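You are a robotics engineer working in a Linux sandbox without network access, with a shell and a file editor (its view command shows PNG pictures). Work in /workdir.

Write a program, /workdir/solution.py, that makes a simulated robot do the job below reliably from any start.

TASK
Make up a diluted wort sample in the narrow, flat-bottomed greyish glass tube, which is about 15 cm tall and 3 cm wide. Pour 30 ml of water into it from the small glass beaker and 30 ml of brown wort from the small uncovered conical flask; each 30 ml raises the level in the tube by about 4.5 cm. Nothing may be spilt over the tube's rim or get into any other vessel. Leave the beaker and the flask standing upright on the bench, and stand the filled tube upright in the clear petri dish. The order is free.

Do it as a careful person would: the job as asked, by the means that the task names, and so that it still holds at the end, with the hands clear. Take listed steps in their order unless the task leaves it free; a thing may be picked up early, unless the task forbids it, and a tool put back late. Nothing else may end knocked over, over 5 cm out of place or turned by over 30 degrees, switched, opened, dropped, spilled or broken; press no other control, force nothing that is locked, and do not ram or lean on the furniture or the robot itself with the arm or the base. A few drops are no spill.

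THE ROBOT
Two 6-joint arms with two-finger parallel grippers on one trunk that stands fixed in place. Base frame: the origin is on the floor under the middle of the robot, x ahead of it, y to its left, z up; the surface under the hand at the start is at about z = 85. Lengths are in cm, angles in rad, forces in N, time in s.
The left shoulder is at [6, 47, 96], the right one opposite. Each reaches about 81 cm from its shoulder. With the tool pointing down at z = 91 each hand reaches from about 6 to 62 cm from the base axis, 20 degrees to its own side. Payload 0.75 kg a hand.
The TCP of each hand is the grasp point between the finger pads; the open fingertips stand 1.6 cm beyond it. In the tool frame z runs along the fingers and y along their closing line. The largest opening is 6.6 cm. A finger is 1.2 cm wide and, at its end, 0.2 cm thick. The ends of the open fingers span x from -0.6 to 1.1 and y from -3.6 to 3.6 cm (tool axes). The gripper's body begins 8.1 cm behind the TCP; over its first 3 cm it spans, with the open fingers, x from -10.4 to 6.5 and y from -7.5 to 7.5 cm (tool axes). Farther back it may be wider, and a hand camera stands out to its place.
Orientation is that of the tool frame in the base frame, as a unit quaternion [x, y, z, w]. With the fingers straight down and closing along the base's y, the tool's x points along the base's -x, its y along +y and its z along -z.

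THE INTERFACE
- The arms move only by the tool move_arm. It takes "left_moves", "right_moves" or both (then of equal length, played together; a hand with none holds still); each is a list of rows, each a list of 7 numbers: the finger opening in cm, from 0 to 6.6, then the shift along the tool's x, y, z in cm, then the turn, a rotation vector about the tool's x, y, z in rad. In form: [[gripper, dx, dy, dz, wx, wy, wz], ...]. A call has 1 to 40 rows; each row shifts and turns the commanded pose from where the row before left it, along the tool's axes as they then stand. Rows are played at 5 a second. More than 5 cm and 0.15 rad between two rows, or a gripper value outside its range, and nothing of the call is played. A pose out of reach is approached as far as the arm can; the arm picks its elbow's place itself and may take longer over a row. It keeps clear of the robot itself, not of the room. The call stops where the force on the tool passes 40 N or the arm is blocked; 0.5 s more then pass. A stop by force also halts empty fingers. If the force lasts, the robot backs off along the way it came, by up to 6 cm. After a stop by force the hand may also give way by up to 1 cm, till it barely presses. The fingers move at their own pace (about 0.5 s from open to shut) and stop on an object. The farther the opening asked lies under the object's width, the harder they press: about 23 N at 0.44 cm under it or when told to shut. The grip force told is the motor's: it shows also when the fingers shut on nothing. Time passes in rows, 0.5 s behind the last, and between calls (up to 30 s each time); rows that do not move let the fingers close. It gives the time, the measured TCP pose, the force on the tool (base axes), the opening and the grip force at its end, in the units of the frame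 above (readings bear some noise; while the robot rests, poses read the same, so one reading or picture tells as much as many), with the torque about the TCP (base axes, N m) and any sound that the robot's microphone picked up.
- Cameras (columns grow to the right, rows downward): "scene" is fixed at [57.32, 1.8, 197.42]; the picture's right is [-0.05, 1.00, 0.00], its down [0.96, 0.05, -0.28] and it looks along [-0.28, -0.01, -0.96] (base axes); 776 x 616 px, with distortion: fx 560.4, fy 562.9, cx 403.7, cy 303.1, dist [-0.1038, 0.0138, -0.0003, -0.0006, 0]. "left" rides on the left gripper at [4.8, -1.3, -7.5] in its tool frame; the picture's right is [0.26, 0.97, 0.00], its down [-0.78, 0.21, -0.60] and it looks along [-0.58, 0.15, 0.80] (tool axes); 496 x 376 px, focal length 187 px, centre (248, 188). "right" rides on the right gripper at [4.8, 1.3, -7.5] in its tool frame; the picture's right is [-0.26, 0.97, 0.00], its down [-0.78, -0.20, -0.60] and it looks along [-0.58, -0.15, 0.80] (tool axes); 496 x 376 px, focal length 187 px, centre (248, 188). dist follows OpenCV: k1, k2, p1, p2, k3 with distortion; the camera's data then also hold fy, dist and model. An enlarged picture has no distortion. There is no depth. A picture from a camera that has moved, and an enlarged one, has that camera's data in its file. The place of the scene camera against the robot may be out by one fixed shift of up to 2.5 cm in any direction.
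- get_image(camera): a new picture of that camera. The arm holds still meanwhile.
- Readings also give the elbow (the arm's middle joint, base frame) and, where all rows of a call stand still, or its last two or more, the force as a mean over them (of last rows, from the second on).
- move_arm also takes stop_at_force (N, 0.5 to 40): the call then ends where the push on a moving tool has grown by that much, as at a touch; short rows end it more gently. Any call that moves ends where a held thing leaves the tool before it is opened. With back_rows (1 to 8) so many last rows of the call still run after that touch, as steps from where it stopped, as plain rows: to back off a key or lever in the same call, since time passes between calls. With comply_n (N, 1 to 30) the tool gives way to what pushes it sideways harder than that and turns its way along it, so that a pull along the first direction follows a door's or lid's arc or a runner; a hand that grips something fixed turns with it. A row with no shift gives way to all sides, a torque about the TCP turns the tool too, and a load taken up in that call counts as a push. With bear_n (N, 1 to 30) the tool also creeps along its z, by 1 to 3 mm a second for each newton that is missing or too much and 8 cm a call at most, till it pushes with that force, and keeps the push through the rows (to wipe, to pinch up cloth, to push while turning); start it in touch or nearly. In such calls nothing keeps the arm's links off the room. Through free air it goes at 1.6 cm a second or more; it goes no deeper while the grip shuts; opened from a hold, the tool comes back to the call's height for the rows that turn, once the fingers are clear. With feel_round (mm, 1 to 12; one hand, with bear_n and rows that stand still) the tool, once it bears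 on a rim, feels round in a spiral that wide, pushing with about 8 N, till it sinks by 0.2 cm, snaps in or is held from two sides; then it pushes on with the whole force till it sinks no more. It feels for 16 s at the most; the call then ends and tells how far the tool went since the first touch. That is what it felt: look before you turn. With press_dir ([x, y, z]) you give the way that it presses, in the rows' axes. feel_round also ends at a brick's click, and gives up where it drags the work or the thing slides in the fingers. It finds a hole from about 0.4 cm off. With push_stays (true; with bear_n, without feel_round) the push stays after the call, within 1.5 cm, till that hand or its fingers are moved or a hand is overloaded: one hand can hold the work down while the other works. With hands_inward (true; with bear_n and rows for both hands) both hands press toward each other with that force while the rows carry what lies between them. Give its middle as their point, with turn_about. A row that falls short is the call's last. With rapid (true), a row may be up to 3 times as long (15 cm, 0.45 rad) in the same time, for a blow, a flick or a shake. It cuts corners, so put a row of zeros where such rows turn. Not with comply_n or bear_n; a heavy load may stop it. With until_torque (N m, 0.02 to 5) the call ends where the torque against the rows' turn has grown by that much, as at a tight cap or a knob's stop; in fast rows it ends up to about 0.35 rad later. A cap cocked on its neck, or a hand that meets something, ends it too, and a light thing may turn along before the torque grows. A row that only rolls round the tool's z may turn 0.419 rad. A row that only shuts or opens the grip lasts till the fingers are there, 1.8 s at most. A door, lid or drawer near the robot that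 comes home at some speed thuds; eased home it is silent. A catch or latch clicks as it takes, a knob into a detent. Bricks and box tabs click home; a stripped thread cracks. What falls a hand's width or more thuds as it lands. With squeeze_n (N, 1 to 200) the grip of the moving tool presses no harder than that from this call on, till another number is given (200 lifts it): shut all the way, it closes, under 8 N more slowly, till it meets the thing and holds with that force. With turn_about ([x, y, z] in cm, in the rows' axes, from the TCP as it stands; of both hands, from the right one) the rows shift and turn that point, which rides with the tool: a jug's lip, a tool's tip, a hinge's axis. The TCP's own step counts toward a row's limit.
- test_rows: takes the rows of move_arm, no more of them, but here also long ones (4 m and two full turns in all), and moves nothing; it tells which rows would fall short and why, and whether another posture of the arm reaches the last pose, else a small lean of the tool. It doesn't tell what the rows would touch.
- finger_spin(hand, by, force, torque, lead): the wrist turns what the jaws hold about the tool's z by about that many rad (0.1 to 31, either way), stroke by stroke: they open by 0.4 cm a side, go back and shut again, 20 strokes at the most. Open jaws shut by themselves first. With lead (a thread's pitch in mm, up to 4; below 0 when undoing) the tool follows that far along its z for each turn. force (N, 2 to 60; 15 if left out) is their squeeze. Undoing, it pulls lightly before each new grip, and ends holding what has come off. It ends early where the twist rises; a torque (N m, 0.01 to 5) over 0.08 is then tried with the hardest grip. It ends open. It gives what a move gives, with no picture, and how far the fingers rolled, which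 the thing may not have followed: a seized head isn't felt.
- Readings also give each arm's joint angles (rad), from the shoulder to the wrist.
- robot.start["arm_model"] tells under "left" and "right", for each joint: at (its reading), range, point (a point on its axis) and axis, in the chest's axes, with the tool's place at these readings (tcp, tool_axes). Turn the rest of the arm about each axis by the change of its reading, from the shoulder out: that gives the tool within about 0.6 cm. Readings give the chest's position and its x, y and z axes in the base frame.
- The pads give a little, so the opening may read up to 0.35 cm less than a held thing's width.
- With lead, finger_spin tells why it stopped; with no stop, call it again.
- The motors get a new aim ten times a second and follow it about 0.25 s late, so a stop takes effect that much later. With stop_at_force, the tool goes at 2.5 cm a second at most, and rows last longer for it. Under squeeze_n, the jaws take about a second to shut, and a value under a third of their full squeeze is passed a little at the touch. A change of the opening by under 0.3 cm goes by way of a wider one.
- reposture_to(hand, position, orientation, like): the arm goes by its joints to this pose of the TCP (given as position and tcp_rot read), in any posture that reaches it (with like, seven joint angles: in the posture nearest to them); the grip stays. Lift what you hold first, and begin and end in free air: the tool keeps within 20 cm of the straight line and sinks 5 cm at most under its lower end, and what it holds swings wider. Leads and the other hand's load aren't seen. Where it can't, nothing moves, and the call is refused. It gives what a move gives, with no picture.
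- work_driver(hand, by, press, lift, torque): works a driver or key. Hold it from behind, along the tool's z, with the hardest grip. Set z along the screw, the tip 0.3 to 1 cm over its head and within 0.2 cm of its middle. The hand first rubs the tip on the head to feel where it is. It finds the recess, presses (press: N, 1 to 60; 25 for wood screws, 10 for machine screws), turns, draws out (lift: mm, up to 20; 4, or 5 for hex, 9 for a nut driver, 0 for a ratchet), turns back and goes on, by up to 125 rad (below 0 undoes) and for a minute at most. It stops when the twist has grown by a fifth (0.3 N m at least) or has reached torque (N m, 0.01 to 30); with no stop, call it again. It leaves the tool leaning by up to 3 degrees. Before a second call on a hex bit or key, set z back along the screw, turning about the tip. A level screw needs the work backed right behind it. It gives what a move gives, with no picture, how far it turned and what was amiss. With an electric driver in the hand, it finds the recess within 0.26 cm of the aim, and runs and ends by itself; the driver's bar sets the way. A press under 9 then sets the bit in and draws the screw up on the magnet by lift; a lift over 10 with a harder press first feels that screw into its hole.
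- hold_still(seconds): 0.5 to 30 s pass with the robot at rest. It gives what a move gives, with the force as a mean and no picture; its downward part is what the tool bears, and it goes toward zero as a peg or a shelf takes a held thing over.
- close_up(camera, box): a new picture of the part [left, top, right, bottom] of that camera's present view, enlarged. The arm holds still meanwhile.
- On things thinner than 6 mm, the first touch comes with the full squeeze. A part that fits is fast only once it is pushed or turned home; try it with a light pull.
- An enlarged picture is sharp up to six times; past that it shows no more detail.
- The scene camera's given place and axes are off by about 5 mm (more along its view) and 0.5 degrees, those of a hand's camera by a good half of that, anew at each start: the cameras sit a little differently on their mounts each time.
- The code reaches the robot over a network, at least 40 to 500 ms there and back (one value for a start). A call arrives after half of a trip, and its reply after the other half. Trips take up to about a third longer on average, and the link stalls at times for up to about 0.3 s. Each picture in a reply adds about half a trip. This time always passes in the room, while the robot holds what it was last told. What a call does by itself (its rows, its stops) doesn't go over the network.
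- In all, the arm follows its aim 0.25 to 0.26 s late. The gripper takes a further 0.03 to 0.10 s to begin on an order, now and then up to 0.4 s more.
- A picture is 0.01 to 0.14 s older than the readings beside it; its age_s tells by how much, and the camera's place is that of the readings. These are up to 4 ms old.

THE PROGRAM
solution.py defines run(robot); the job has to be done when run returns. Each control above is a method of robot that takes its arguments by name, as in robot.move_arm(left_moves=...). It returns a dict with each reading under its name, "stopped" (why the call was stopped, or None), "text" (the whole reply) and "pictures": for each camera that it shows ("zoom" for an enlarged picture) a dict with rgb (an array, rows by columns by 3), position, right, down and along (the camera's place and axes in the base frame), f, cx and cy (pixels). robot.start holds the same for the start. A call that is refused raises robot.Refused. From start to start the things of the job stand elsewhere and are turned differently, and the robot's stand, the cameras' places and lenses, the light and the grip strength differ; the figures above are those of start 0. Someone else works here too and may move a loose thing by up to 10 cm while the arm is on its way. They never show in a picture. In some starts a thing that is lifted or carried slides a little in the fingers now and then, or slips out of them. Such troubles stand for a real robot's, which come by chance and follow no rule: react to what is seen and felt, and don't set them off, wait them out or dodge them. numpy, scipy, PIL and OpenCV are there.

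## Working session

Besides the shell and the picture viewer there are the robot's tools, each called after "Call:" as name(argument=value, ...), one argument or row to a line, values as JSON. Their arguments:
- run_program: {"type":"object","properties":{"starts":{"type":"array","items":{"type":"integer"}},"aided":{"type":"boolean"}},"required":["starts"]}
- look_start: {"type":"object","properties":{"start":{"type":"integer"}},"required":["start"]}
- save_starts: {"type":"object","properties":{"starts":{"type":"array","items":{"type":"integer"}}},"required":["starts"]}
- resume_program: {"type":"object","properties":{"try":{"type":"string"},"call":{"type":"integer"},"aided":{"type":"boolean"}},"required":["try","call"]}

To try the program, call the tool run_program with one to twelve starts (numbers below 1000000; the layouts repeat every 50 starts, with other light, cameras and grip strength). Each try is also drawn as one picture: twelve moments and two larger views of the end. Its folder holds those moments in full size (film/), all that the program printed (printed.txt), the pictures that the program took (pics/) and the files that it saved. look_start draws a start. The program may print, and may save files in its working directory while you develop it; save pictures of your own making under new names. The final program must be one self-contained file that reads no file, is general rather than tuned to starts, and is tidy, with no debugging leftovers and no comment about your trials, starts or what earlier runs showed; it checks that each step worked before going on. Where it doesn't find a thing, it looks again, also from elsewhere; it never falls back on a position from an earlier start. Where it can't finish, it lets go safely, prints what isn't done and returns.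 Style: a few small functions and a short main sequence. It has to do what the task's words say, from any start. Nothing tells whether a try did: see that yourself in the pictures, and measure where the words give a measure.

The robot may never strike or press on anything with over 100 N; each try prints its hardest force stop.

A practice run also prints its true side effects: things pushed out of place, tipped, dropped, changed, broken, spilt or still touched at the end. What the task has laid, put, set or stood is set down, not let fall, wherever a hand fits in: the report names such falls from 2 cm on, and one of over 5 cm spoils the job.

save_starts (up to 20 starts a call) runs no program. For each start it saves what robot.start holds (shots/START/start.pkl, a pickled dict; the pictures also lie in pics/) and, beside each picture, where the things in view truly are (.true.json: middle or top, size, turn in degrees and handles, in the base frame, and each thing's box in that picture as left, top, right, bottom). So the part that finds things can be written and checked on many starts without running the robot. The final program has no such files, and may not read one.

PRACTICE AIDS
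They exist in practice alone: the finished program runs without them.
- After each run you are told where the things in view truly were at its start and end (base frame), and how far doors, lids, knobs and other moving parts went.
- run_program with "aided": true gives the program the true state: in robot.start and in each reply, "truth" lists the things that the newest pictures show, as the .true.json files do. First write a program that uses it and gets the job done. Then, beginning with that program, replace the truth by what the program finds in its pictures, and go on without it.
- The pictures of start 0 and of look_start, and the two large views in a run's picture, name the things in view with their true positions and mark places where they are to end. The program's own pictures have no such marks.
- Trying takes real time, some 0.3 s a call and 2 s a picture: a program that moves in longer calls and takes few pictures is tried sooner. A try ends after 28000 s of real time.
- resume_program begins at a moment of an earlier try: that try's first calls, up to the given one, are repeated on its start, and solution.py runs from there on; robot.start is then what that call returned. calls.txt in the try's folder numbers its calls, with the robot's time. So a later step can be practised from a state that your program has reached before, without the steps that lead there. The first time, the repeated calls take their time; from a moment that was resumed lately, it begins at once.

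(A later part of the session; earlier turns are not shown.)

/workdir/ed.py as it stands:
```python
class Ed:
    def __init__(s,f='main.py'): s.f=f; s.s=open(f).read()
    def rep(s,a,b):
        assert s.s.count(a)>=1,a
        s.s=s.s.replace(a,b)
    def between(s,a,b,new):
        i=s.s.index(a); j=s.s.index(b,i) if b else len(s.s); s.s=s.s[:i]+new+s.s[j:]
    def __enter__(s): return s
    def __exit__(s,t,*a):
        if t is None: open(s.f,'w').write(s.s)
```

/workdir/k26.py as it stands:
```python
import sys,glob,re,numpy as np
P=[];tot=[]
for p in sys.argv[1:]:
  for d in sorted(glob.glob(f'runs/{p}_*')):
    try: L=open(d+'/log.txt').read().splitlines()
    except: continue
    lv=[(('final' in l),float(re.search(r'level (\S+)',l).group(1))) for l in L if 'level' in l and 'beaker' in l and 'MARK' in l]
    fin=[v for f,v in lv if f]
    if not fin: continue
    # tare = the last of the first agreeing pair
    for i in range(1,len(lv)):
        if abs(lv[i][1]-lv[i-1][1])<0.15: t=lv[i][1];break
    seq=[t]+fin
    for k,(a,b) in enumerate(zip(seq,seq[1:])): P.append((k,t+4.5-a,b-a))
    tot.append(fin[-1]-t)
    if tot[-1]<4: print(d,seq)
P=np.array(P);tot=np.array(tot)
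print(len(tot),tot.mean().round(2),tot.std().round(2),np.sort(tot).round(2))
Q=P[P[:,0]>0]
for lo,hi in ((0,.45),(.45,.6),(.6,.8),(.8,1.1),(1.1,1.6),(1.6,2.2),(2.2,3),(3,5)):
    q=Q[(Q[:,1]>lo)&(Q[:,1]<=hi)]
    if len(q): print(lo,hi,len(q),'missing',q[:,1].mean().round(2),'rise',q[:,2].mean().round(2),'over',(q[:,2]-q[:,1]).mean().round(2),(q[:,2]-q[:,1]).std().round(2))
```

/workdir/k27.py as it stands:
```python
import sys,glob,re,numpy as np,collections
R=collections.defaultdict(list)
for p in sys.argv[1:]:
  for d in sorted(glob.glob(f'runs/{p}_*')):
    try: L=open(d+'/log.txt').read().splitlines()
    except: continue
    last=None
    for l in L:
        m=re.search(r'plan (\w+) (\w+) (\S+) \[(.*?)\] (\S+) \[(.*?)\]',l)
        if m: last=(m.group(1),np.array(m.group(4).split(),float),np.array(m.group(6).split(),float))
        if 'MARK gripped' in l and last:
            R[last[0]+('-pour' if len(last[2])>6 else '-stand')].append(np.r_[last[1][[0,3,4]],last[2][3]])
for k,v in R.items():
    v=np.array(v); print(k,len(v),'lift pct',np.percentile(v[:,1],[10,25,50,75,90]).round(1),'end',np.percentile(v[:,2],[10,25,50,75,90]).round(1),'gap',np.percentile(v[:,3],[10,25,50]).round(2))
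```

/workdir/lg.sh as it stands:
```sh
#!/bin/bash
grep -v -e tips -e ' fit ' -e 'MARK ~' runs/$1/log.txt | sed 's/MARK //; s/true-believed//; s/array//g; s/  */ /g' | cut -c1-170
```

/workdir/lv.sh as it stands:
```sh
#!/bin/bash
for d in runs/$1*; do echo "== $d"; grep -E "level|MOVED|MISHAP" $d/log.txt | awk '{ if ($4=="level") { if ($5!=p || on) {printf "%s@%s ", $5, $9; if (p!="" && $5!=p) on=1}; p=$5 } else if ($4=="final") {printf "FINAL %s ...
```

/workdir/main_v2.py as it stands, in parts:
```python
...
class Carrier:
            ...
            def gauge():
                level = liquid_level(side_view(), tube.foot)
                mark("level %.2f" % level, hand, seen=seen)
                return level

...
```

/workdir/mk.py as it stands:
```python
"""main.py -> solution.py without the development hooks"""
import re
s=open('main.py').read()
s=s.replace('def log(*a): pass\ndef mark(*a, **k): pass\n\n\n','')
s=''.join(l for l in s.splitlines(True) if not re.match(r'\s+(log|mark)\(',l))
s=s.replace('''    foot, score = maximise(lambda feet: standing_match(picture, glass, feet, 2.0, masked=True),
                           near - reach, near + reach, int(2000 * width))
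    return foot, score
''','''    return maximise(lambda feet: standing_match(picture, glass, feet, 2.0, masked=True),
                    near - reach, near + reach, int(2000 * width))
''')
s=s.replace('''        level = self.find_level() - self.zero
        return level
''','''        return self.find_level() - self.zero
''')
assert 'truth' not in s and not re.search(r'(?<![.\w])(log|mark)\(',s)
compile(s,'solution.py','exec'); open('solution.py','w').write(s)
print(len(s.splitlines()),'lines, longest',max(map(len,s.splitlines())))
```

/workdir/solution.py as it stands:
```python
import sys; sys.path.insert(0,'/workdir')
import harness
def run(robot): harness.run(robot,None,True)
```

```bash
cd /workdir && cp main.py main_v18.py; for r in 6026 4002 7024; do echo == $r; bash lg.sh 048_start$r | grep -v -e watch -e hover -e 'before grip' | grep -B2 -A4 MISHAP; done; bash lv.sh 048 | cut -c1-200; python3 aim.py 048; python3 k26.py 048 | head -3; python3 k27.py 048; grep -h MOVED runs/048*/log.txt
```

```text
== 6026
#200 t=402 plan beaker right 1 [ 1.37 0.09 -1.9 6.18 5.56 0.03 -0.15] -0.57 [1.47 2.54 0.71 1.19 0.77 3.56 0.95 4.54]
#208 t=424 gripped beaker w=0.36 tilt 0.1 true 1 [-0.05 -0.62 0.28] lag [ 0.05 -0. -0.13]
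#211 t=427 MISHAP the beaker slid in the fingers
#214 t=431 held beaker w=0.32 tilt 0.3 true 12 [-0.67 -0.3 -2.32] lag [-0.02 0.1 -0.11]
#217 t=436 down 1.9 beaker w=0.34 tilt 1.0 true 9 [-0.47 -0.41 -2.2 ] lag [-0.14 0.24 0.74]
#221 t=442 released beaker w=6.57 tilt 0.9 true 0 [ 0.14 -0.21 -2.59] lag [ 0.18 -0.1 -0.37]
#229 t=452 survey [('flask', ([-0.36, -0.06])), ('beaker', ([-0.11, 0.04])), ('dish', ([-0.18, 0.12])), ('tube', ([-0.22, 0.08]))]
== 4002
#13 t=9 plan beaker right 1 [ 1.23 6.13 -0.75 5.5 8.26 0.14 0. ] -0.27 [0.86 3.37 0.86 3.37 1.83 4.68]
#27 t=49 gripped beaker w=0.36 tilt 0.2 true 1 [-0.62 -0.3 0.32] lag [ 0.04 0.01 -0.18]
#30 t=52 MISHAP the beaker slid in the fingers
#38 t=61 held beaker w=0.31 tilt 0.3 true 5 [-0.64 -0. -0.93] lag [0.06 0.01 0.18]
#44 t=71 down 0.1 beaker w=0.31 tilt 1.1 true 5 [-0.7 -0.04 -0.98] lag [0.19 0.02 1.1 ]
#48 t=77 released beaker w=6.60 tilt 1.0 true 0 [-0.52 0.08 -1.16] lag [0.05 0. 1.13]
#56 t=89 survey [('flask', ([0.69, 0.12])), ('beaker', ([0.2 , 0.09])), ('dish', ([ 0.11, -0.13])), ('tube', ([0.39, 0.19]))]
#56 t=89 plan beaker right -1 [ 1.23 8.22 0.08 5.78 8.03 -0.16 0.05] -0.27 [0.83 4.87 0.83 2.51 1.83 2.51]
#69 t=119 gripped beaker w=0.44 tilt 0.4 true 1 [-0.33 0.03 0.16] lag [-0.15 -0.02 -0.02]
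#72 t=122 MISHAP the beaker slid in the fingers
#78 t=130 held beaker w=0.44 tilt 0.5 true 7 [-0.02 -0.29 -1.6 ] lag [ 0.01 -0. 0.15]
#83 t=137 down 0.7 beaker w=0.47 tilt 1.2 true 4 [-0.14 -0.21 -1.58] lag [ 0.4 -0.04 1.08]
#87 t=143 released beaker w=6.58 tilt 1.0 true 0 [-0.28 0.1 -1.79] lag [ 0.14 -0.03 0.94]
#95 t=154 survey [('flask', ([0.71, 0.12])), ('beaker', ([0.19, 0.07])), ('dish', ([ 0.09, -0.1 ])), ('tube', ([0.4 , 0.19]))]
== 7024
#214 t=454 plan beaker right -1 [ 1.3 2.5 0.28 8.18 5.51 -0.08 0.02] -0.29 [1.47 3.18 0.85 1.29 0.85 4.43 1.17 3.31]
#222 t=478 gripped beaker w=0.44 tilt 0.2 true 0 [-0. 0.27 0.11] lag [ 0.04 -0. -0.07]
#225 t=481 MISHAP the beaker slid in the fingers
#228 t=486 held beaker w=0.44 tilt 0.5 true 18 [ 0.95 -0.56 -2.56] lag [ 0.01 -0.03 -0.19]
#230 t=489 down 2.5 beaker w=0.46 tilt 1.3 true 16 [ 0.76 -0.56 -2.45] lag [0.34 0.12 0.72]
#234 t=496 released beaker w=6.56 tilt 1.5 true 0 [ 1.36 -1.28 -3.23] lag [ 0.03 -0.01 -0.14]
#242 t=506 survey [('flask', ([ 0.24, -0.31])), ('beaker', ([ 0.15, -0.14])), ('dish', ([ 0.03, -0.16])), ('tube', ([ 0.23, -0.2 ]))]
== runs/048_start4002
#30 t=52 MISHAP the beaker slid in the fingers
#72 t=122 MISHAP the beaker slid in the fingers
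0.30@70.0 1.05@83.8 1.75@83.7 2.10@84.3 2.95@85.2 4.00@85.2 4.50@85.2 4.75@70.5 4.75@70.4 FINAL 4.75
4.55@55.9 4.65@55.9 6.25@55.9 6.20@55.9 FINAL 6.20
8.35@55.5 8.40@55.5 FINAL 8.40
9.00@55.9 FINAL 9.00
== runs/048_start5009
0.30@70.1 1.25@82.9 2.05@83.0 2.50@83.4 3.05@83.5 3.50@84.5 4.20@84.4 4.60@70.7 4.60@70.6 FINAL 4.60
4.45@55.5 4.50@55.5 6.35@56.1 6.40@56.1 FINAL 6.40
8.20@55.9 FINAL 8.20
8.95@56.2 FINAL 8.95
== runs/048_start6026
0.30@71.0 1.10@85.3 2.20@85.8 2.65@86.0 3.15@86.7 3.90@87.0 4.15@86.9 4.45@71.1 4.45@71.2 FINAL 4.45
#211 t=427 MISHAP the beaker slid in the fingers
4.40@55.6 4.45@55.5 6.00@55.3 6.00@55.3 FINAL 6.00
8.40@55.6 FINAL 8.40
8.80@55.0 FINAL 8.80
== runs/048_start6037
0.30@70.6 0.45@82.6 1.60@82.9 2.00@83.4 2.30@83.7 2.75@84.2 3.25@84.4 3.80@85.0 4.15@85.0 4.55@70.5 4.55@70.7 FINAL 4.55
4.35@55.5 4.40@55.5 5.85@56.0 5.85@56.0 FINAL 5.85
8.05@55.9 FINAL 8.05
9.05@55.8 FINAL 9.05
== runs/048_start7024
0.30@71.0 1.30@83.9 1.65@84.2 2.30@84.3 2.75@84.8 3.25@85.4 3.95@85.4 4.30@85.7 4.70@71.8 4.70@71.8 FINAL 4.70
#225 t=481 MISHAP the beaker slid in the fingers
4.30@55.5 4.25@55.4 6.70@55.6 6.65@55.8 FINAL 6.65
8.50@55.9 8.35@55.8 8.45@55.9 FINAL 8.45
== runs/048_start7029
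0.30@70.5 1.05@83.4 1.45@83.8 1.90@84.4 2.60@84.4 3.15@85.1 3.65@85.1 3.95@85.1 4.20@85.4 4.60@72.0 4.60@72.0 FINAL 4.60
4.35@55.7 7.35@56.2 7.35@56.2 FINAL 7.35
8.55@55.6 FINAL 8.55
== runs/048_start7034
0.30@70.6 0.85@83.1 1.20@83.7 1.35@83.7 2.00@84.3 2.95@85.1 3.55@85.1 3.85@85.3 4.05@85.6 4.30@85.6 4.80@70.0 4.80@70.1 FINAL 4.80
4.65@55.4 4.60@55.4 6.05@54.9 6.05@54.9 FINAL 6.05
8.65@55.3 FINAL 8.65
8.90@55.6 8.85@55.5 FINAL 8.85
== runs/048_start7038
0.30@71.3 0.65@85.0 1.05@85.5 1.65@86.1 2.45@86.2 3.25@86.9 3.80@87.2 4.00@87.3 4.15@87.2 4.40@71.3 4.40@71.2 FINAL 4.40
4.45@55.9 4.50@55.9 7.15@55.4 7.15@55.4 FINAL 7.15
8.75@55.8 FINAL 8.75
048_4002 | [-.4  .  1.77] bel [-.32 .11 1.75] az .7 | [-.29 -.04 1.15] bel [-.49 -.01 1.06] az -1.0
048_5009 | [-.24 -.08 1.94] bel [-.35 -.05 1.91] az -1.6 | [-.67 -.25 .7 ] bel [-.5 -.01 .92] az -.4
048_6026 | [-.33 .22 1.56] bel [-.38 .04 1.47] az .8 | [-.53 .02 1.2 ] bel [-.51 -.04 1.2 ] az -1.6
048_6037 | [-.65 -.06 1.38] bel [-.38 -.08 1.37] az .7 | [-.57 .05 .72] bel [-.49 .02 .69] az -1.6
048_7024 | [-.65 -.04 1.54] bel [-.37 -.04 1.63] az -1.0 | [-.49 -.13 .83] bel [-.51 -.06 .72] az -1.1
048_7029 | [-.63 .21 1.78] bel [-.37 .1  1.7 ] az 1.5 | [-.74 -.03 .89] bel [-.55 -.01 1.08] az -1.9
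048_7034 | [-.51 .26 1.47] bel [-.47 .08 1.5 ] az .2 | [-.43 .19 .9 ] bel [-.48 -.02 .92] az .4
048_7038 | [-.65 .04 1.16] bel [-.58 .  1.19] az 1.0 | [-.61 .16 1.03] bel [-.43 -.08 .94] az -1.4
flask [-0.51  0.07  1.57 -0.4   0.02  1.57] [0.15 0.13 0.23 0.08 0.07 0.21]
beaker [-0.54 -0.    0.93 -0.49 -0.03  0.94] [0.13 0.14 0.17 0.03 0.03 0.17]
8 4.34 0.14 [4.2  4.2  4.25 4.25 4.35 4.35 4.45 4.65]
0 0.45 1 missing 0.45 rise 0.2 over -0.25 0.0
0.45 0.6 1 missing 0.55 rise 0.4 over -0.15 0.0
beaker-stand 4 lift pct [5.5 5.5 5.5 5.6 5.7] end [8.1 8.2 8.3 8.4 8.5] gap [2.39 2.47 2.54]
tube-stand 16 lift pct [ 5.8  6.3  6.8 12.6 14.7] end [ 7.3  7.7  8.   9.7 13.9] gap [0.77 0.91 1.94]
flask-stand 1 lift pct [10.3 10.3 10.3 10.3 10.3] end [16.1 16.1 16.1 16.1 16.1] gap [0.03 0.03 0.03]
flask-pour 8 lift pct [ 6.2  7.1  8.5 12.4 15.2] end [ 7.8  8.6  8.9  9.8 12.6] gap [0.41 0.87 1.2 ]
beaker-pour 10 lift pct [ 5.7  5.9  6.5 10.5 13.1] end [5.5 5.5 5.8 8.7 9.6] gap [0.73 0.86 1.24]
```

```bash
cd /workdir && python3 - <<'E'
from ed import Ed
with Ed() as e:
    e.rep("(target - gauge.lab.level) + 0.75","(target - gauge.lab.level) + 0.8")
    e.rep("AFTERFLOW = 0.65 ","AFTERFLOW = 0.55 ")
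E
cp main.py main_v19.py; python3 mk.py; diff runs/047_start6026/solution.py solution.py; grep -n -E "open\(|truth|import " solution.py
```

```text
1201 lines, longest 119
24c24
< LIFT = 17.0                     # a carried vessel passes over the other glassware
---
> LIFTS = (5.5, 17.0)             # a vessel is carried low, but if need be over the other glassware
28c28
< AFTERFLOW = 0.65                # how far the level goes on rising once a trickle is ended
---
> AFTERFLOW = 0.55                # how far the level goes on rising once a trickle is ended
629,634c629,634
<         missing = []
<         for glass in things:
<             if glass.foot is None or not self.confirm(glass, [glass.foot], 2.5, 0.29):
<                 others = [other for other in self.things[:min(self.things.index(glass), 2)] if other not in missing]
<                 if not self.confirm(glass, likely_feet(wide, glass, others), width):
<                     missing.append(glass)
---
>         missing = [glass for glass in things if glass.foot is None or not self.confirm(glass, [glass.foot], 2.5, 0.29)]
>         for glass in list(missing):
>             others = [other for other in self.things
>                       if other not in missing and {glass, other} != {self.dish, self.tube}]
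>             if self.confirm(glass, likely_feet(wide, glass, others), width):
>                 missing.remove(glass)
791c791
<             lips = lip_pose(np.linspace(a, b, 12 if leg == 1 else 3))
---
>             lips = lip_pose(np.linspace(a, b, 16 if leg == 1 else 3))
804c804,807
<         return comfort(margins(arm, yaw, x)) - np.square(flaws).sum(0) + 0.005 * (lift + end_lift) - 0.02 * abs(turn)
---
>         found = margins(arm, yaw, x)
>         wide_berth = 0.1 * np.minimum(found[3] - 2, 0)
>         detour = 0.01 * (abs(lift - 6.5) + abs(end_lift - 8)) + 0.02 * abs(turn)
>         return comfort(found) + wide_berth - detour - np.square(flaws).sum(0)
808c811
<                               (5.5, LIFT), (5.5, LIFT), (-0.8, 0.8), (-0.8, 0.8)])
---
>                               LIFTS, LIFTS, (-0.8, 0.8), (-0.8, 0.8)])
1123c1126
<     rise = 0.6 * (target - gauge.lab.level) + 0.75
---
>     rise = 0.6 * (target - gauge.lab.level) + 0.8
10:from dataclasses import dataclass
11:from functools import cached_property
13:import cv2
14:import numpy as np
15:from numpy import pi, radians
16:from numpy.linalg import inv, norm
17:from scipy.interpolate import interp1d
18:from scipy.optimize import least_squares
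19:from scipy.spatial.transform import Rotation
```

Call:
run_program(
  starts=[40,41,42,43,44,45,46,47,48,49],
)

```text
start 40: the program ran to its end; ended at 590 s after 334 calls; force stops 0; side effects: none; picture: runs/049_start40/film.png
truly, at the start (base frame, cm): small beaker middle [34.5, -6.0, 89.8], turned -24.0 degrees; comparison tube middle [49.8, 20.0, 92.5], turned -39.0 degrees; culture bench top [55.0, -25.0, 85.0], turned -180.0 degrees; small wort flask middle [45.8, 35.2, 92.1], turned 82.0 degrees; petri dish middle [63.3, -1.6, 85.7], turned 35.0 degrees; paper cover middle [47.2, 58.0, 101.0], turned -177.0 degrees; paper cover middle [39.3, 47.3, 89.3], turned 180.0 degrees; thin glass rod middle [56.9, -50.8, 109.2], turned 180.0 degrees; hot plate dial middle [44.4, -58.5, 93.1], turned to 0.0 degrees (shut 0.0, open 270.0); indicator flask middle [56.4, -51.0, 104.5], turned 180.0 degrees; paper cover middle [35.5, 74.6, 101.3], turned -177.0 degrees; paper cover middle [47.1, 69.5, 100.9], turned -155.0 degrees; large wort flask middle [47.2, 58.0, 93.8], turned -177.0 degrees; bath lid middle [64.8, 44.5, 104.4], turned -126.0 degrees; bath ring middle [64.8, 44.5, 103.2], turned -180.0 degrees; large wort flask middle [35.5, 74.6, 93.8], turned -177.0 degrees
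truly, at the end (base frame, cm): small beaker middle [35.1, -5.8, 89.8], turned -22.0 degrees; comparison tube middle [63.8, -1.6, 92.9], turned -100.0 degrees; culture bench top [55.0, -25.0, 85.0], turned -180.0 degrees; small wort flask middle [46.2, 35.3, 92.1], turned 77.0 degrees; petri dish middle [63.3, -1.6, 85.7], turned 35.0 degrees; paper cover middle [39.3, 47.3, 89.3], turned 180.0 degrees
truly, parts that move: hot plate dial turns from 0 (shut) to 270 (open) degrees: 0 at the start, 0 to 0 on the way, 0 at the end; bath temperature dial turns from 0 (shut) to 300 (open) degrees: 0 at the start, 0 to 0 on the way, 0 at the end; bath power button slides from 0 (shut) to 2 (open) mm: -0 at the start, -0 to -0 on the way, -0 at the end; second bench drawer slides from 0 (shut) to 360 (open) mm: 30 at the start, 30 to 30 on the way, 30 at the end
Done: the tube stands in the dish, filled to 8.9 cm.

start 41: the program ran to its end; ended at 649 s after 338 calls; force stops 0; side effects: none; picture: runs/049_start41/film.png
truly, at the start (base frame, cm): small beaker middle [35.5, 6.9, 89.8], turned 28.0 degrees; comparison tube middle [48.6, 26.9, 92.5], turned -108.0 degrees; culture bench top [55.0, -30.0, 85.0], turned -180.0 degrees; small wort flask middle [40.0, 23.1, 92.1], turned -74.0 degrees; petri dish middle [64.2, -2.0, 85.7], turned 131.0 degrees; paper cover middle [47.2, 53.0, 101.0], turned -177.0 degrees; paper cover middle [35.5, 69.6, 101.3], turned -177.0 degrees; paper cover middle [39.3, 42.3, 89.3], turned 180.0 degrees; paper cover middle [47.1, 64.5, 100.9], turned -155.0 degrees; thin glass rod middle [56.9, -55.8, 109.2], turned 180.0 degrees; large wort flask middle [47.2, 53.0, 93.8], turned -177.0 degrees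; indicator flask middle [56.4, -56.0, 104.5], turned 180.0 degrees; hot plate dial middle [44.4, -63.5, 93.1], turned to 0.0 degrees (shut 0.0, open 270.0); large wort flask middle [35.5, 69.6, 93.8], turned -177.0 degrees; large water flask middle [47.1, 64.5, 93.8], turned -155.0 degrees; bath lid middle [64.8, 39.5, 104.4], turned -126.0 degrees
truly, at the end (base frame, cm): small beaker middle [35.8, 7.0, 89.8], turned 22.0 degrees; comparison tube middle [64.1, -2.0, 92.9], turned 169.0 degrees; culture bench top [55.0, -30.0, 85.0], turned -180.0 degrees; small wort flask middle [40.0, 22.9, 92.1], turned -73.0 degrees; petri dish middle [64.2, -2.0, 85.7], turned 131.0 degrees; paper cover middle [39.3, 42.3, 89.3], turned 180.0 degrees
truly, parts that move: hot plate dial turns from 0 (shut) to 270 (open) degrees: 0 at the start, 0 to 0 on the way, 0 at the end; bath temperature dial turns from 0 (shut) to 300 (open) degrees: 0 at the start, 0 to 0 on the way, 0 at the end; bath power button slides from 0 (shut) to 2 (open) mm: -0 at the start, -0 to -0 on the way, -0 at the end; second bench drawer slides from 0 (shut) to 360 (open) mm: 30 at the start, 30 to 30 on the way, 30 at the end
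Done: the tube stands in the dish, filled to 9.2 cm.

start 42: the program ran to its end; ended at 547 s after 277 calls; force stops 0; side effects: none; picture: runs/049_start42/film.png
truly, at the start (base frame, cm): small beaker middle [34.6, 2.6, 89.8], turned -51.0 degrees; comparison tube middle [49.5, 10.4, 92.5], turned 178.0 degrees; culture bench top [55.0, -35.0, 85.0], turned -180.0 degrees; small wort flask middle [40.2, 25.2, 92.1], turned 171.0 degrees; petri dish middle [46.9, -17.1, 85.7], turned -105.0 degrees; paper cover middle [47.2, 48.0, 101.0], turned -177.0 degrees; paper cover middle [35.5, 64.6, 101.3], turned -177.0 degrees; paper cover middle [47.1, 59.5, 100.9], turned -155.0 degrees; paper cover middle [39.3, 37.3, 89.3], turned 180.0 degrees; large wort flask middle [47.2, 48.0, 93.8], turned -177.0 degrees; thin glass rod middle [56.9, -60.8, 109.2], turned 180.0 degrees; large wort flask middle [35.5, 64.6, 93.8], turned -177.0 degrees; large water flask middle [47.1, 59.5, 93.8], turned -155.0 degrees; indicator flask middle [56.4, -61.0, 104.5], turned 180.0 degrees; hot plate dial middle [44.4, -68.5, 93.1], turned to 0.0 degrees (shut 0.0, open 270.0); bath lid middle [64.8, 52.1, 104.4], turned -160.0 degrees
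truly, at the end (base frame, cm): small beaker middle [37.1, 4.4, 89.8], turned -38.0 degrees; comparison tube middle [43.6, 12.4, 92.5], turned 177.0 degrees; culture bench top [55.0, -35.0, 85.0], turned -180.0 degrees; small wort flask middle [40.6, 25.0, 92.1], turned 170.0 degrees; petri dish middle [46.9, -17.1, 85.7], turned -105.0 degrees; paper cover middle [39.3, 37.3, 89.3], turned 180.0 degrees; paper cover middle [47.2, 48.0, 101.0], turned -177.0 degrees
truly, parts that move: hot plate dial turns from 0 (shut) to 270 (open) degrees: 0 at the start, 0 to 0 on the way, 0 at the end; bath temperature dial turns from 0 (shut) to 300 (open) degrees: 0 at the start, 0 to 0 on the way, 0 at the end; bath power button slides from 0 (shut) to 2 (open) mm: -0 at the start, -0 to -0 on the way, -0 at the end; second bench drawer slides from 0 (shut) to 360 (open) mm: 30 at the start, 30 to 30 on the way, 30 at the end
Mishap: there is no free way to handle the beaker
Mishap: there is no free way to handle the beaker
Mishap: there is no free way to handle the beaker
Mishap: there is no free way to handle the beaker
Mishap: there is no free way to handle the beaker
Mishap: there is no free way to handle the beaker
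Mishap: there is no free way to handle the beaker
Not done: pouring the water, standing the tube in the dish

start 43: the program ran to its end; ended at 596 s after 364 calls; force stops 0; side effects: none; picture: runs/049_start43/film.png
truly, at the start (base frame, cm): small beaker middle [38.6, -9.3, 89.8], turned -50.0 degrees; comparison tube middle [42.4, 0.3, 92.5], turned 155.0 degrees; culture bench top [55.0, -40.0, 85.0], turned -180.0 degrees; small wort flask middle [41.3, 23.3, 92.1], turned -95.0 degrees; petri dish middle [69.0, -16.0, 85.7], turned 109.0 degrees; paper cover middle [35.5, 59.6, 101.3], turned -177.0 degrees; paper cover middle [47.2, 43.0, 101.0], turned -177.0 degrees; paper cover middle [47.1, 54.5, 100.9], turned -155.0 degrees; large wort flask middle [35.5, 59.6, 93.8], turned -177.0 degrees; large wort flask middle [47.2, 43.0, 93.8], turned -177.0 degrees; paper cover middle [47.4, 67.5, 100.9], turned -157.0 degrees; paper cover middle [39.3, 32.3, 89.3], turned 180.0 degrees; large water flask middle [47.1, 54.5, 93.8], turned -155.0 degrees; large water flask middle [47.4, 67.5, 93.8], turned -157.0 degrees; bath lid middle [64.8, 47.1, 104.4], turned -160.0 degrees; bath ring middle [64.8, 47.1, 103.2], turned -180.0 degrees
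truly, at the end (base frame, cm): small beaker middle [39.7, -8.9, 89.8], turned -47.0 degrees; comparison tube middle [68.9, -15.5, 92.9], turned 147.0 degrees; culture bench top [55.0, -40.0, 85.0], turned -180.0 degrees; small wort flask middle [41.5, 22.9, 92.1], turned -100.0 degrees; petri dish middle [69.0, -16.0, 85.7], turned 109.0 degrees; paper cover middle [39.3, 32.3, 89.3], turned 180.0 degrees; paper cover middle [47.2, 43.0, 101.0], turned -177.0 degrees; paper cover middle [35.5, 59.6, 101.3], turned -177.0 degrees
truly, parts that move: bath temperature dial turns from 0 (shut) to 300 (open) degrees: 0 at the start, 0 to 0 on the way, 0 at the end; bath power button slides from 0 (shut) to 2 (open) mm: -0 at the start, -0 to -0 on the way, -0 at the end; second bench drawer slides from 0 (shut) to 360 (open) mm: 30 at the start, 30 to 30 on the way, 30 at the end
Done: the tube stands in the dish, filled to 9.6 cm.

start 44: the program ran to its end; ended at 577 s after 338 calls; force stops 0; side effects: none; picture: runs/049_start44/film.png
truly, at the start (base frame, cm): small beaker middle [42.2, 12.7, 89.8], turned 70.0 degrees; comparison tube middle [39.7, 22.3, 92.5], turned -157.0 degrees; culture bench top [60.0, -25.0, 85.0], turned -180.0 degrees; small wort flask middle [54.2, 35.6, 92.1], turned -81.0 degrees; petri dish middle [59.6, 1.9, 85.7], turned -180.0 degrees; paper cover middle [52.2, 58.0, 101.0], turned -177.0 degrees; paper cover middle [44.3, 47.3, 89.3], turned 180.0 degrees; hot plate dial middle [49.4, -58.5, 93.1], turned to 0.0 degrees (shut 0.0, open 270.0); thin glass rod middle [61.9, -50.8, 109.2], turned 180.0 degrees; paper cover middle [40.5, 74.6, 101.3], turned -177.0 degrees; indicator flask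 middle [61.4, -51.0, 104.5], turned 180.0 degrees; paper cover middle [52.1, 69.5, 100.9], turned -155.0 degrees; large wort flask middle [52.2, 58.0, 93.8], turned -177.0 degrees; large wort flask middle [40.5, 74.6, 93.8], turned -177.0 degrees; large water flask middle [52.1, 69.5, 93.8], turned -155.0 degrees; bath temperature dial middle [59.7, 27.4, 94.9], turned to 0.0 degrees (shut 0.0, open 300.0)
truly, at the end (base frame, cm): small beaker middle [42.8, 12.6, 89.8], turned 74.0 degrees; comparison tube middle [59.7, 1.7, 92.9], turned -169.0 degrees; culture bench top [60.0, -25.0, 85.0], turned -180.0 degrees; small wort flask middle [54.5, 35.5, 92.1], turned -78.0 degrees; petri dish middle [59.6, 1.9, 85.7], turned 180.0 degrees
truly, parts that move: hot plate dial turns from 0 (shut) to 270 (open) degrees: 0 at the start, 0 to 0 on the way, 0 at the end; bath temperature dial turns from 0 (shut) to 300 (open) degrees: 0 at the start, 0 to 0 on the way, 0 at the end; bath power button slides from 0 (shut) to 2 (open) mm: -0 at the start, -0 to -0 on the way, -0 at the end; second bench drawer slides from 0 (shut) to 360 (open) mm: 30 at the start, 30 to 30 on the way, 30 at the end; third bench drawer slides from 0 (shut) to 360 (open) mm: 0 at the start, 0 to 0 on the way, 0 at the end
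Done: the tube stands in the dish, filled to 9.5 cm.

start 45: the program ran to its end; ended at 634 s after 380 calls; force stops 0; side effects: none; picture: runs/049_start45/film.png
truly, at the start (base frame, cm): small beaker middle [48.3, -4.3, 89.8], turned -126.0 degrees; comparison tube middle [44.6, 7.0, 92.5], turned 127.0 degrees; culture bench top [55.0, -35.0, 85.0], turned 180.0 degrees; small wort flask middle [43.7, 26.1, 92.1], turned -2.0 degrees; petri dish middle [58.6, -23.1, 85.7], turned 40.0 degrees; paper cover middle [47.2, 48.0, 101.0], turned -177.0 degrees; paper cover middle [35.5, 64.6, 101.3], turned -177.0 degrees; paper cover middle [47.1, 59.5, 100.9], turned -156.0 degrees; paper cover middle [39.3, 37.3, 89.3], turned 180.0 degrees; large wort flask middle [47.2, 48.0, 93.8], turned -177.0 degrees; large wort flask middle [35.5, 64.6, 93.8], turned -177.0 degrees; large water flask middle [47.1, 59.5, 93.8], turned -156.0 degrees; paper cover middle [47.4, 72.5, 100.9], turned -157.0 degrees; bath lid middle [64.8, 52.1, 104.4], turned -160.0 degrees; bath ring middle [64.8, 52.1, 103.2], turned 180.0 degrees; bath lid middle [64.8, 34.5, 104.4], turned -126.0 degrees
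truly, at the end (base frame, cm): small beaker middle [42.3, -33.4, 89.8], turned -82.0 degrees; comparison tube middle [58.6, -23.2, 92.9], turned 133.0 degrees; culture bench top [55.0, -35.0, 85.0], turned 180.0 degrees; small wort flask middle [43.6, 25.5, 92.1], turned -2.0 degrees; petri dish middle [58.6, -23.1, 85.7], turned 40.0 degrees; paper cover middle [39.3, 37.3, 89.3], turned 180.0 degrees; paper cover middle [47.2, 48.0, 101.0], turned -177.0 degrees
truly, parts that move: bath temperature dial turns from 0 (shut) to 300 (open) degrees: 0 at the start, 0 to 0 on the way, 0 at the end; bath power button slides from 0 (shut) to 2 (open) mm: -0 at the start, -0 to -0 on the way, -0 at the end; second bench drawer slides from 0 (shut) to 360 (open) mm: 30 at the start, 30 to 30 on the way, 30 at the end; hot plate dial turns from 0 (shut) to 270 (open) degrees: 0 at the start, 0 to 0 on the way, 0 at the end
Mishap: the beaker slipped from the fingers
Done: the tube stands in the dish, filled to 9.3 cm.

start 46: the program ran to its end; ended at 695 s after 362 calls; force stops 0; side effects: none; picture: runs/049_start46/film.png
truly, at the start (base frame, cm): small beaker middle [38.8, -5.7, 89.8], turned -157.0 degrees; comparison tube middle [51.5, 21.8, 92.5], turned -114.0 degrees; culture bench top [55.0, -30.0, 85.0], turned -180.0 degrees; small wort flask middle [48.3, 31.9, 92.1], turned 177.0 degrees; petri dish middle [57.2, -11.9, 85.7], turned 48.0 degrees; paper cover middle [47.2, 53.0, 101.0], turned -177.0 degrees; paper cover middle [35.5, 69.6, 101.3], turned -177.0 degrees; paper cover middle [39.3, 42.3, 89.3], turned 180.0 degrees; paper cover middle [47.1, 64.5, 100.9], turned -155.0 degrees; thin glass rod middle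 [56.9, -55.8, 109.2], turned 180.0 degrees; large wort flask middle [47.2, 53.0, 93.8], turned -177.0 degrees; indicator flask middle [56.4, -56.0, 104.5], turned 180.0 degrees; large wort flask middle [35.5, 69.6, 93.8], turned -177.0 degrees; large water flask middle [47.1, 64.5, 93.8], turned -155.0 degrees; bath lid middle [64.8, 39.5, 104.4], turned -126.0 degrees; bath ring middle [64.8, 39.5, 103.2], turned -180.0 degrees
truly, at the end (base frame, cm): small beaker middle [34.8, -7.5, 89.8], turned -156.0 degrees; comparison tube middle [57.3, -11.9, 92.9], turned 151.0 degrees; culture bench top [55.0, -30.0, 85.0], turned -180.0 degrees; small wort flask middle [48.6, 32.0, 92.1], turned -179.0 degrees; petri dish middle [57.2, -11.9, 85.7], turned 48.0 degrees; paper cover middle [39.3, 42.3, 89.3], turned 180.0 degrees
truly, parts that move: bath temperature dial turns from 0 (shut) to 300 (open) degrees: 0 at the start, 0 to 0 on the way, 0 at the end; bath power button slides from 0 (shut) to 2 (open) mm: -0 at the start, -0 to -0 on the way, -0 at the end; second bench drawer slides from 0 (shut) to 360 (open) mm: 30 at the start, 30 to 30 on the way, 30 at the end; hot plate dial turns from 0 (shut) to 270 (open) degrees: 0 at the start, 0 to 0 on the way, 0 at the end; third bench drawer slides from 0 (shut) to 360 (open) mm: 0 at the start, 0 to 0 on the way, 0 at the end; fourth bench drawer slides from 0 (shut) to 360 (open) mm: 0 at the start, 0 to 0 on the way, 0 at the end
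Mishap: the beaker slipped from the fingers
Done: the tube stands in the dish, filled to 9.6 cm.

start 47: the program ran to its end; ended at 1137 s after 664 calls; force stops 0; side effects: none; picture: runs/049_start47/film.png
truly, at the start (base frame, cm): small beaker middle [31.3, -6.3, 89.8], turned 175.0 degrees; comparison tube middle [51.1, 12.3, 92.5], turned 76.0 degrees; culture bench top [55.0, -35.0, 85.0], turned 180.0 degrees; small wort flask middle [42.2, 18.5, 92.1], turned 103.0 degrees; petri dish middle [58.8, -21.6, 85.7], turned -113.0 degrees; paper cover middle [47.2, 48.0, 101.0], turned -177.0 degrees; paper cover middle [35.5, 64.6, 101.3], turned -177.0 degrees; paper cover middle [47.1, 59.5, 100.9], turned -156.0 degrees; paper cover middle [39.3, 37.3, 89.3], turned 180.0 degrees; large wort flask middle [47.2, 48.0, 93.8], turned -177.0 degrees; large wort flask middle [35.5, 64.6, 93.8], turned -177.0 degrees; large water flask middle [47.1, 59.5, 93.8], turned -156.0 degrees; paper cover middle [47.4, 72.5, 100.9], turned -157.0 degrees; bath lid middle [64.8, 52.1, 104.4], turned -160.0 degrees; bath ring middle [64.8, 52.1, 103.2], turned 180.0 degrees; bath lid middle [64.8, 34.5, 104.4], turned -126.0 degrees
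truly, at the end (base frame, cm): small beaker middle [33.8, -9.0, 89.8], turned 121.0 degrees; comparison tube middle [44.3, -8.7, 92.5], turned -27.0 degrees; culture bench top [55.0, -35.0, 85.0], turned 180.0 degrees; small wort flask middle [42.5, 18.6, 92.1], turned 104.0 degrees; petri dish middle [58.8, -21.6, 85.7], turned -113.0 degrees; paper cover middle [39.3, 37.3, 89.3], turned 180.0 degrees; paper cover middle [47.2, 48.0, 101.0], turned -177.0 degrees
truly, parts that move: bath temperature dial turns from 0 (shut) to 300 (open) degrees: 0 at the start, 0 to 0 on the way, 0 at the end; bath power button slides from 0 (shut) to 2 (open) mm: -0 at the start, -0 to -0 on the way, -0 at the end; second bench drawer slides from 0 (shut) to 360 (open) mm: 30 at the start, 30 to 30 on the way, 30 at the end
Mishap: the level in the tube cannot be read
Mishap: the level in the tube cannot be read
Mishap: the level in the tube cannot be read
Mishap: the level in the tube cannot be read
Mishap: the level in the tube cannot be read
Mishap: the level in the tube cannot be read
Mishap: the level in the tube cannot be read
Not done: pouring the water, standing the tube in the dish

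start 48: the program ran to its end; ended at 536 s after 316 calls; force stops 0; side effects: none; picture: runs/049_start48/film.png
truly, at the start (base frame, cm): small beaker middle [38.4, -9.3, 89.8], turned 132.0 degrees; comparison tube middle [40.6, 11.7, 92.5], turned 144.0 degrees; culture bench top [60.0, -30.0, 85.0], turned 180.0 degrees; small wort flask middle [43.1, 26.1, 92.1], turned -71.0 degrees; petri dish middle [56.0, -13.7, 85.7], turned -53.0 degrees; paper cover middle [52.2, 53.0, 101.0], turned -177.0 degrees; paper cover middle [40.5, 69.6, 101.3], turned -177.0 degrees; paper cover middle [44.3, 42.3, 89.3], turned 180.0 degrees; paper cover middle [52.1, 64.5, 100.9], turned -156.0 degrees; large wort flask middle [52.2, 53.0, 93.8], turned -177.0 degrees; large wort flask middle [40.5, 69.6, 93.8], turned -177.0 degrees; large water flask middle [52.1, 64.5, 93.8], turned -156.0 degrees; paper cover middle [52.4, 77.5, 100.9], turned -157.0 degrees; bath lid middle [69.8, 39.5, 104.4], turned -126.0 degrees; bath ring middle [69.8, 39.5, 103.2], turned 180.0 degrees; bath lid middle [69.8, 57.1, 104.4], turned -160.0 degrees
truly, at the end (base frame, cm): small beaker middle [38.3, -9.1, 89.8], turned 124.0 degrees; comparison tube middle [55.9, -13.4, 92.9], turned 170.0 degrees; culture bench top [60.0, -30.0, 85.0], turned 180.0 degrees; small wort flask middle [43.4, 26.0, 92.1], turned -71.0 degrees; petri dish middle [56.0, -13.7, 85.7], turned -53.0 degrees; paper cover middle [44.3, 42.3, 89.3], turned 180.0 degrees
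truly, parts that move: bath power button slides from 0 (shut) to 2 (open) mm: -0 at the start, -0 to -0 on the way, -0 at the end; bath temperature dial turns from 0 (shut) to 300 (open) degrees: 0 at the start, 0 to 0 on the way, 0 at the end; hot plate dial turns from 0 (shut) to 270 (open) degrees: 0 at the start, 0 to 0 on the way, 0 at the end; third bench drawer slides from 0 (shut) to 360 (open) mm: 0 at the start, 0 to 0 on the way, 0 at the end; second bench drawer slides from 0 (shut) to 360 (open) mm: 30 at the start, 30 to 30 on the way, 30 at the end
Done: the tube stands in the dish, filled to 8.9 cm.

start 49: the program ran to its end; ended at 704 s after 378 calls; force stops 0; side effects: none; picture: runs/049_start49/film.png
truly, at the start (base frame, cm): small beaker middle [49.0, -4.5, 89.8], turned -33.0 degrees; comparison tube middle [52.7, 11.0, 92.5], turned 16.0 degrees; culture bench top [60.0, -30.0, 85.0], turned -180.0 degrees; small wort flask middle [48.9, 26.2, 92.1], turned 55.0 degrees; petri dish middle [68.1, -15.8, 85.7], turned -6.0 degrees; paper cover middle [52.2, 53.0, 101.0], turned -177.0 degrees; paper cover middle [40.5, 69.6, 101.3], turned -177.0 degrees; paper cover middle [44.3, 42.3, 89.3], turned 180.0 degrees; paper cover middle [52.1, 64.5, 100.9], turned -155.0 degrees; thin glass rod middle [61.9, -55.8, 109.2], turned 180.0 degrees; large wort flask middle [52.2, 53.0, 93.8], turned -177.0 degrees; hot plate dial middle [49.4, -63.5, 93.1], turned to 0.0 degrees (shut 0.0, open 270.0); large wort flask middle [40.5, 69.6, 93.8], turned -177.0 degrees; indicator flask middle [61.4, -56.0, 104.5], turned 180.0 degrees; large water flask middle [52.1, 64.5, 93.8], turned -155.0 degrees; paper cover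 middle [52.4, 77.5, 100.9], turned -157.0 degrees
truly, at the end (base frame, cm): small beaker middle [48.1, -23.3, 89.8], turned -33.0 degrees; comparison tube middle [68.1, -15.3, 92.9], turned -21.0 degrees; culture bench top [60.0, -30.0, 85.0], turned -180.0 degrees; small wort flask middle [48.9, 25.4, 92.1], turned 54.0 degrees; petri dish middle [68.1, -15.8, 85.7], turned -6.0 degrees
truly, parts that move: hot plate dial turns from 0 (shut) to 270 (open) degrees: 0 at the start, 0 to 0 on the way, 0 at the end; bath temperature dial turns from 0 (shut) to 300 (open) degrees: 0 at the start, 0 to 0 on the way, 0 at the end; third bench drawer slides from 0 (shut) to 360 (open) mm: 0 at the start, 0 to 0 on the way, 0 at the end; bath power button slides from 0 (shut) to 2 (open) mm: -0 at the start, -0 to -0 on the way, -0 at the end; second bench drawer slides from 0 (shut) to 360 (open) mm: 30 at the start, 30 to 30 on the way, 30 at the end
Done: the tube stands in the dish, filled to 9.4 cm.
```

View /workdir/runs/049_start42/film.png

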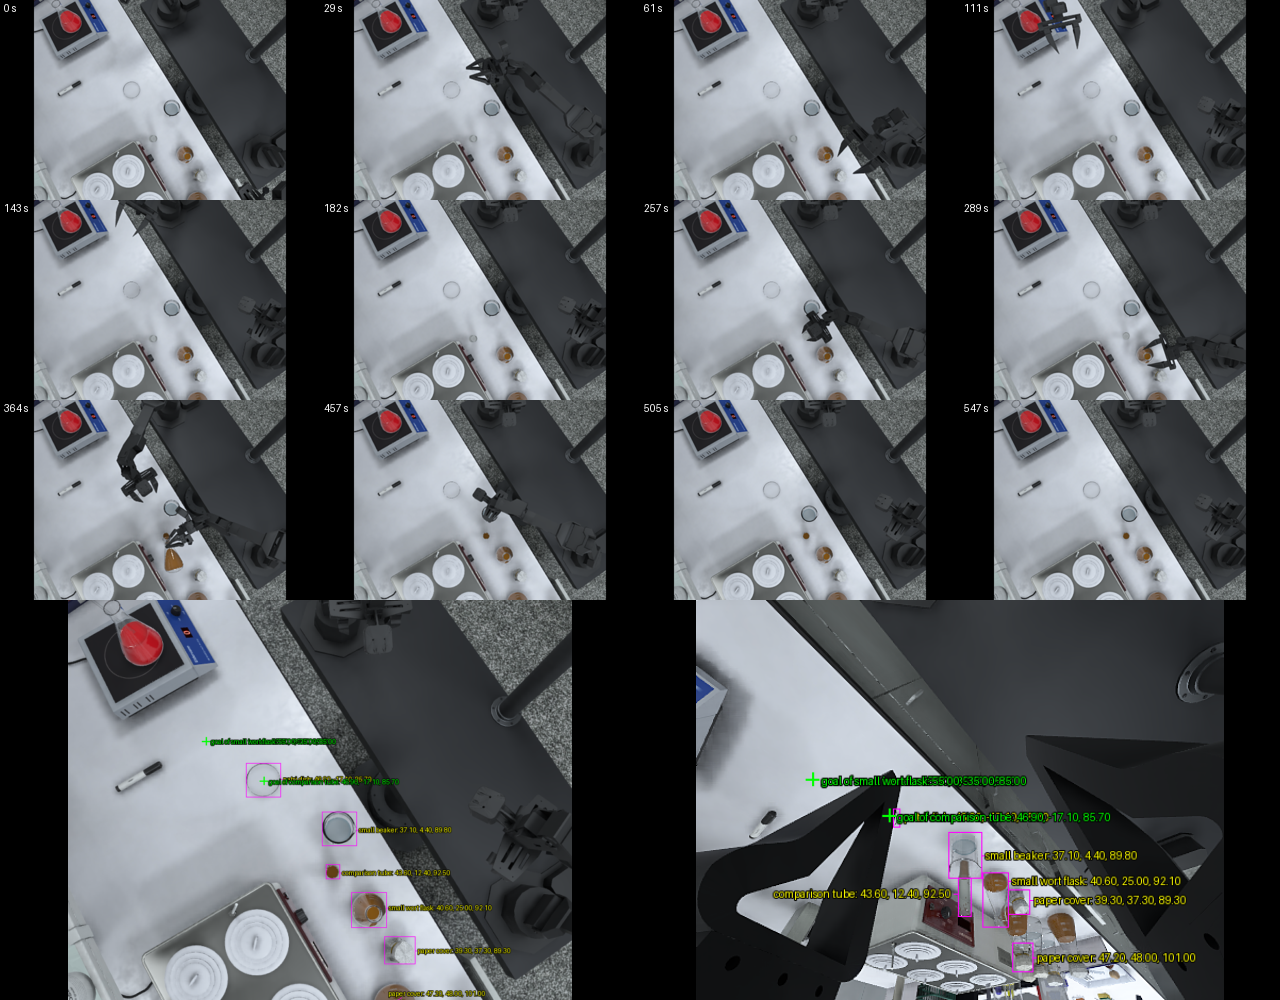

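```bash
cd /workdir; cat c3.py | head -30; ls runs/049_start42/pics | grep -v -e json -e zoom | tr '\n' ' '; echo; ls runs/049_start47/pics | grep -v json | sed -n '60,175p' | sed 's/.png//; s/_zoom//' | tr '\n' ' '; cat runs/049_start47/pics/$(ls runs/049_start47/pics | grep zoom.json | tail -1)
```

```text
"""clutter map of the first survey of runs"""
import sys,rec,numpy as np,cv2,main as M,off,cam
from main import *
def setup(run):
    E=rec.load('runs/'+run); P=rec.pictures(E)
    n0=int([l for l in open(f'runs/{run}/log.txt') if ' survey ' in l][0].split()[0][1:])
    n=max(e['n'] for e in E if e['call']=='get_image' and e['n']<n0 and e['kw']['camera']=='scene')
    lab=M.Lab(off.Fake(cam.load(0)[0])); w=lab.wide['scene']=P[n]()
    for l in open(f'runs/{run}/log.txt'):
        if ' survey ' in l: break
        if ' fit ' in l: getattr(lab,l.split()[3]).foot=np.array(l.split('[')[1].split(']')[0].split(),float)
    lab.beaker.spout=np.radians(w.truth['beaker']['yaw']+180) if 'beaker' in w.truth else 0
    lab.map_clutter(); return lab
if __name__=='__main__':
    ims=[]
    for run in sys.argv[1:]:
        lab=setup(run); w=lab.wide['scene']; k=3
        im=cv2.resize(w.rgb[...,::-1],None,fx=k,fy=k,interpolation=cv2.INTER_CUBIC)
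        for th,col in((1,(0,0,255)),(0,(255,0,0))):
            m=(cv2.resize(lab.clutter[BULK_TOP],None,fx=k,fy=k)<th).astype(np.uint8); cv2.drawContours(im,cv2.findContours(m,cv2.RETR_LIST,cv2.CHAIN_APPROX_NONE)[0],-1,col,1)
        c=w.pixels((lab.tube.foot+lab.flask.foot+lab.beaker.foot)/3+(3,0,5))*k; im=np.pad(im,((400,400),(400,400),(0,0)))
        ims.append(im[int(c.imag)+70:int(c.imag)+730,int(c.real)+40:int(c.real)+760])
    rec.sheet(ims,3,560)
000_left.png 000_right.png 000_scene.png 004_scene.png 074_scene.png 090_scene.png 098_left.png 120_scene.png 130_scene.png 142_right.png 233_scene.png 246_scene.png 252_left.png 254_left.png 276_scene.png 281_scene.png 286_scene.png 291_scene.png 296_scene.png 301_scene.png 306_scene.png 
168 170 172 174 176 178 180 183 185 187 192 194 221_scene 222 223 224 225 229_scene 230 235_right 237_right 243_left 244 250 252 254 256 258 261 263 265 267 292_scene 293 294 295 296 300_scene 301 305_right 307_right 312_left 313 319 321 323 325 327 329 331 333 335 360_scene 361 362 363 364 368_scene 369 374_right 376_right 381_left 382 389 392 394 396 398 400 402 404 406 431_scene 432 433 434 435 439_scene 440 444_right 446_right 451_left 452 458 460 462 465 467 469 471 473 475 500_scene 501 502 503 504 509_scene 510 515_right 517_right 522_left 523 531 533 535 537 539 541 544 546 548 573_scene 574 575 576 {"position": [18.84, -2.43, 111.21], "right": [0.2458, 0.9593, -0.1393], "down": [0.2213, 0.0844, 0.9715], "along": [0.9437, -0.2696, -0.1916], "f": 556.4, "cx": 193.5, "cy": 417.4, "age_s": 0.121}
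```

```bash
cd /workdir && python3 - <<'E'
from PIL import Image
d='runs/049_start47/pics/'
ims=[Image.open(d+n+'.png').convert('RGB').resize((560,425)) for n in ('194_zoom','243_left','244_zoom','252_zoom','321_zoom','392_zoom')]
m=Image.new('RGB',(1680,850))
for i,im in enumerate(ims): m.paste(im,(560*(i%3),425*(i//3)))
m.save('m.png')
E
sed -n 190,222p runs/049_start47/calls.txt | tr '\n' ';'; echo; sed -n '60,72p;205,250p' runs/049_start42/calls.txt | tr '\n' ';'
```

```text
190 361.0 s move_arm;191 361.8 s move_arm;192 361.9 s get_image;193 362.1 s close_up;194 362.6 s close_up;195 363.2 s close_up;196 363.5 s close_up;197 373.5 s move_arm;198 374.5 s move_arm;199 375.3 s move_arm;200 375.5 s get_image;201 375.7 s close_up;202 378.0 s move_arm;203 378.9 s move_arm;204 380.1 s move_arm;205 381.4 s move_arm;206 381.5 s get_image;207 383.4 s move_arm;208 383.5 s get_image;209 390.6 s move_arm;210 391.5 s move_arm;211 397.3 s move_arm;212 398.1 s move_arm;213 398.3 s get_image;214 398.4 s close_up;215 400.7 s move_arm;216 401.5 s move_arm;217 402.4 s move_arm;218 403.5 s move_arm;219 404.5 s move_arm;220 404.6 s close_up;221 407.3 s hold_still;222 407.5 s close_up;
60 186.8 s close_up;61 187.3 s close_up;62 187.7 s close_up;63 188.8 s close_up;64 189.4 s close_up;65 190.1 s close_up;66 228.8 s move_arm;67 229.7 s move_arm;68 230.8 s move_arm;69 231.0 s get_image;70 231.2 s close_up;71 233.7 s move_arm;72 234.6 s move_arm;205 411.1 s close_up;206 411.5 s close_up;207 428.4 s move_arm;208 429.5 s move_arm;209 430.4 s move_arm;210 431.2 s move_arm;211 432.1 s move_arm;212 433.0 s move_arm;213 433.8 s move_arm;214 434.0 s get_image;215 434.2 s close_up;216 436.8 s move_arm;217 437.6 s move_arm;218 439.1 s move_arm;219 440.4 s move_arm;220 440.6 s get_image;221 442.5 s move_arm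;222 442.6 s get_image;223 444.3 s move_arm;224 445.3 s move_arm;225 446.2 s move_arm;226 447.1 s move_arm;227 447.9 s move_arm;228 449.6 s move_arm;229 450.9 s move_arm;230 452.1 s move_arm;231 453.5 s move_arm;232 454.8 s move_arm;233 456.1 s move_arm;234 457.3 s move_arm;235 458.6 s move_arm;236 459.4 s move_arm;237 460.9 s move_arm;238 462.4 s move_arm;239 464.1 s move_arm;240 465.3 s move_arm;241 467.0 s move_arm;242 473.7 s move_arm;243 473.9 s get_image;244 474.1 s close_up;245 474.7 s close_up;246 475.3 s close_up;247 475.7 s close_up;248 479.9 s get_image;249 480.1 s close_up;250 480.6 s close_up;
```

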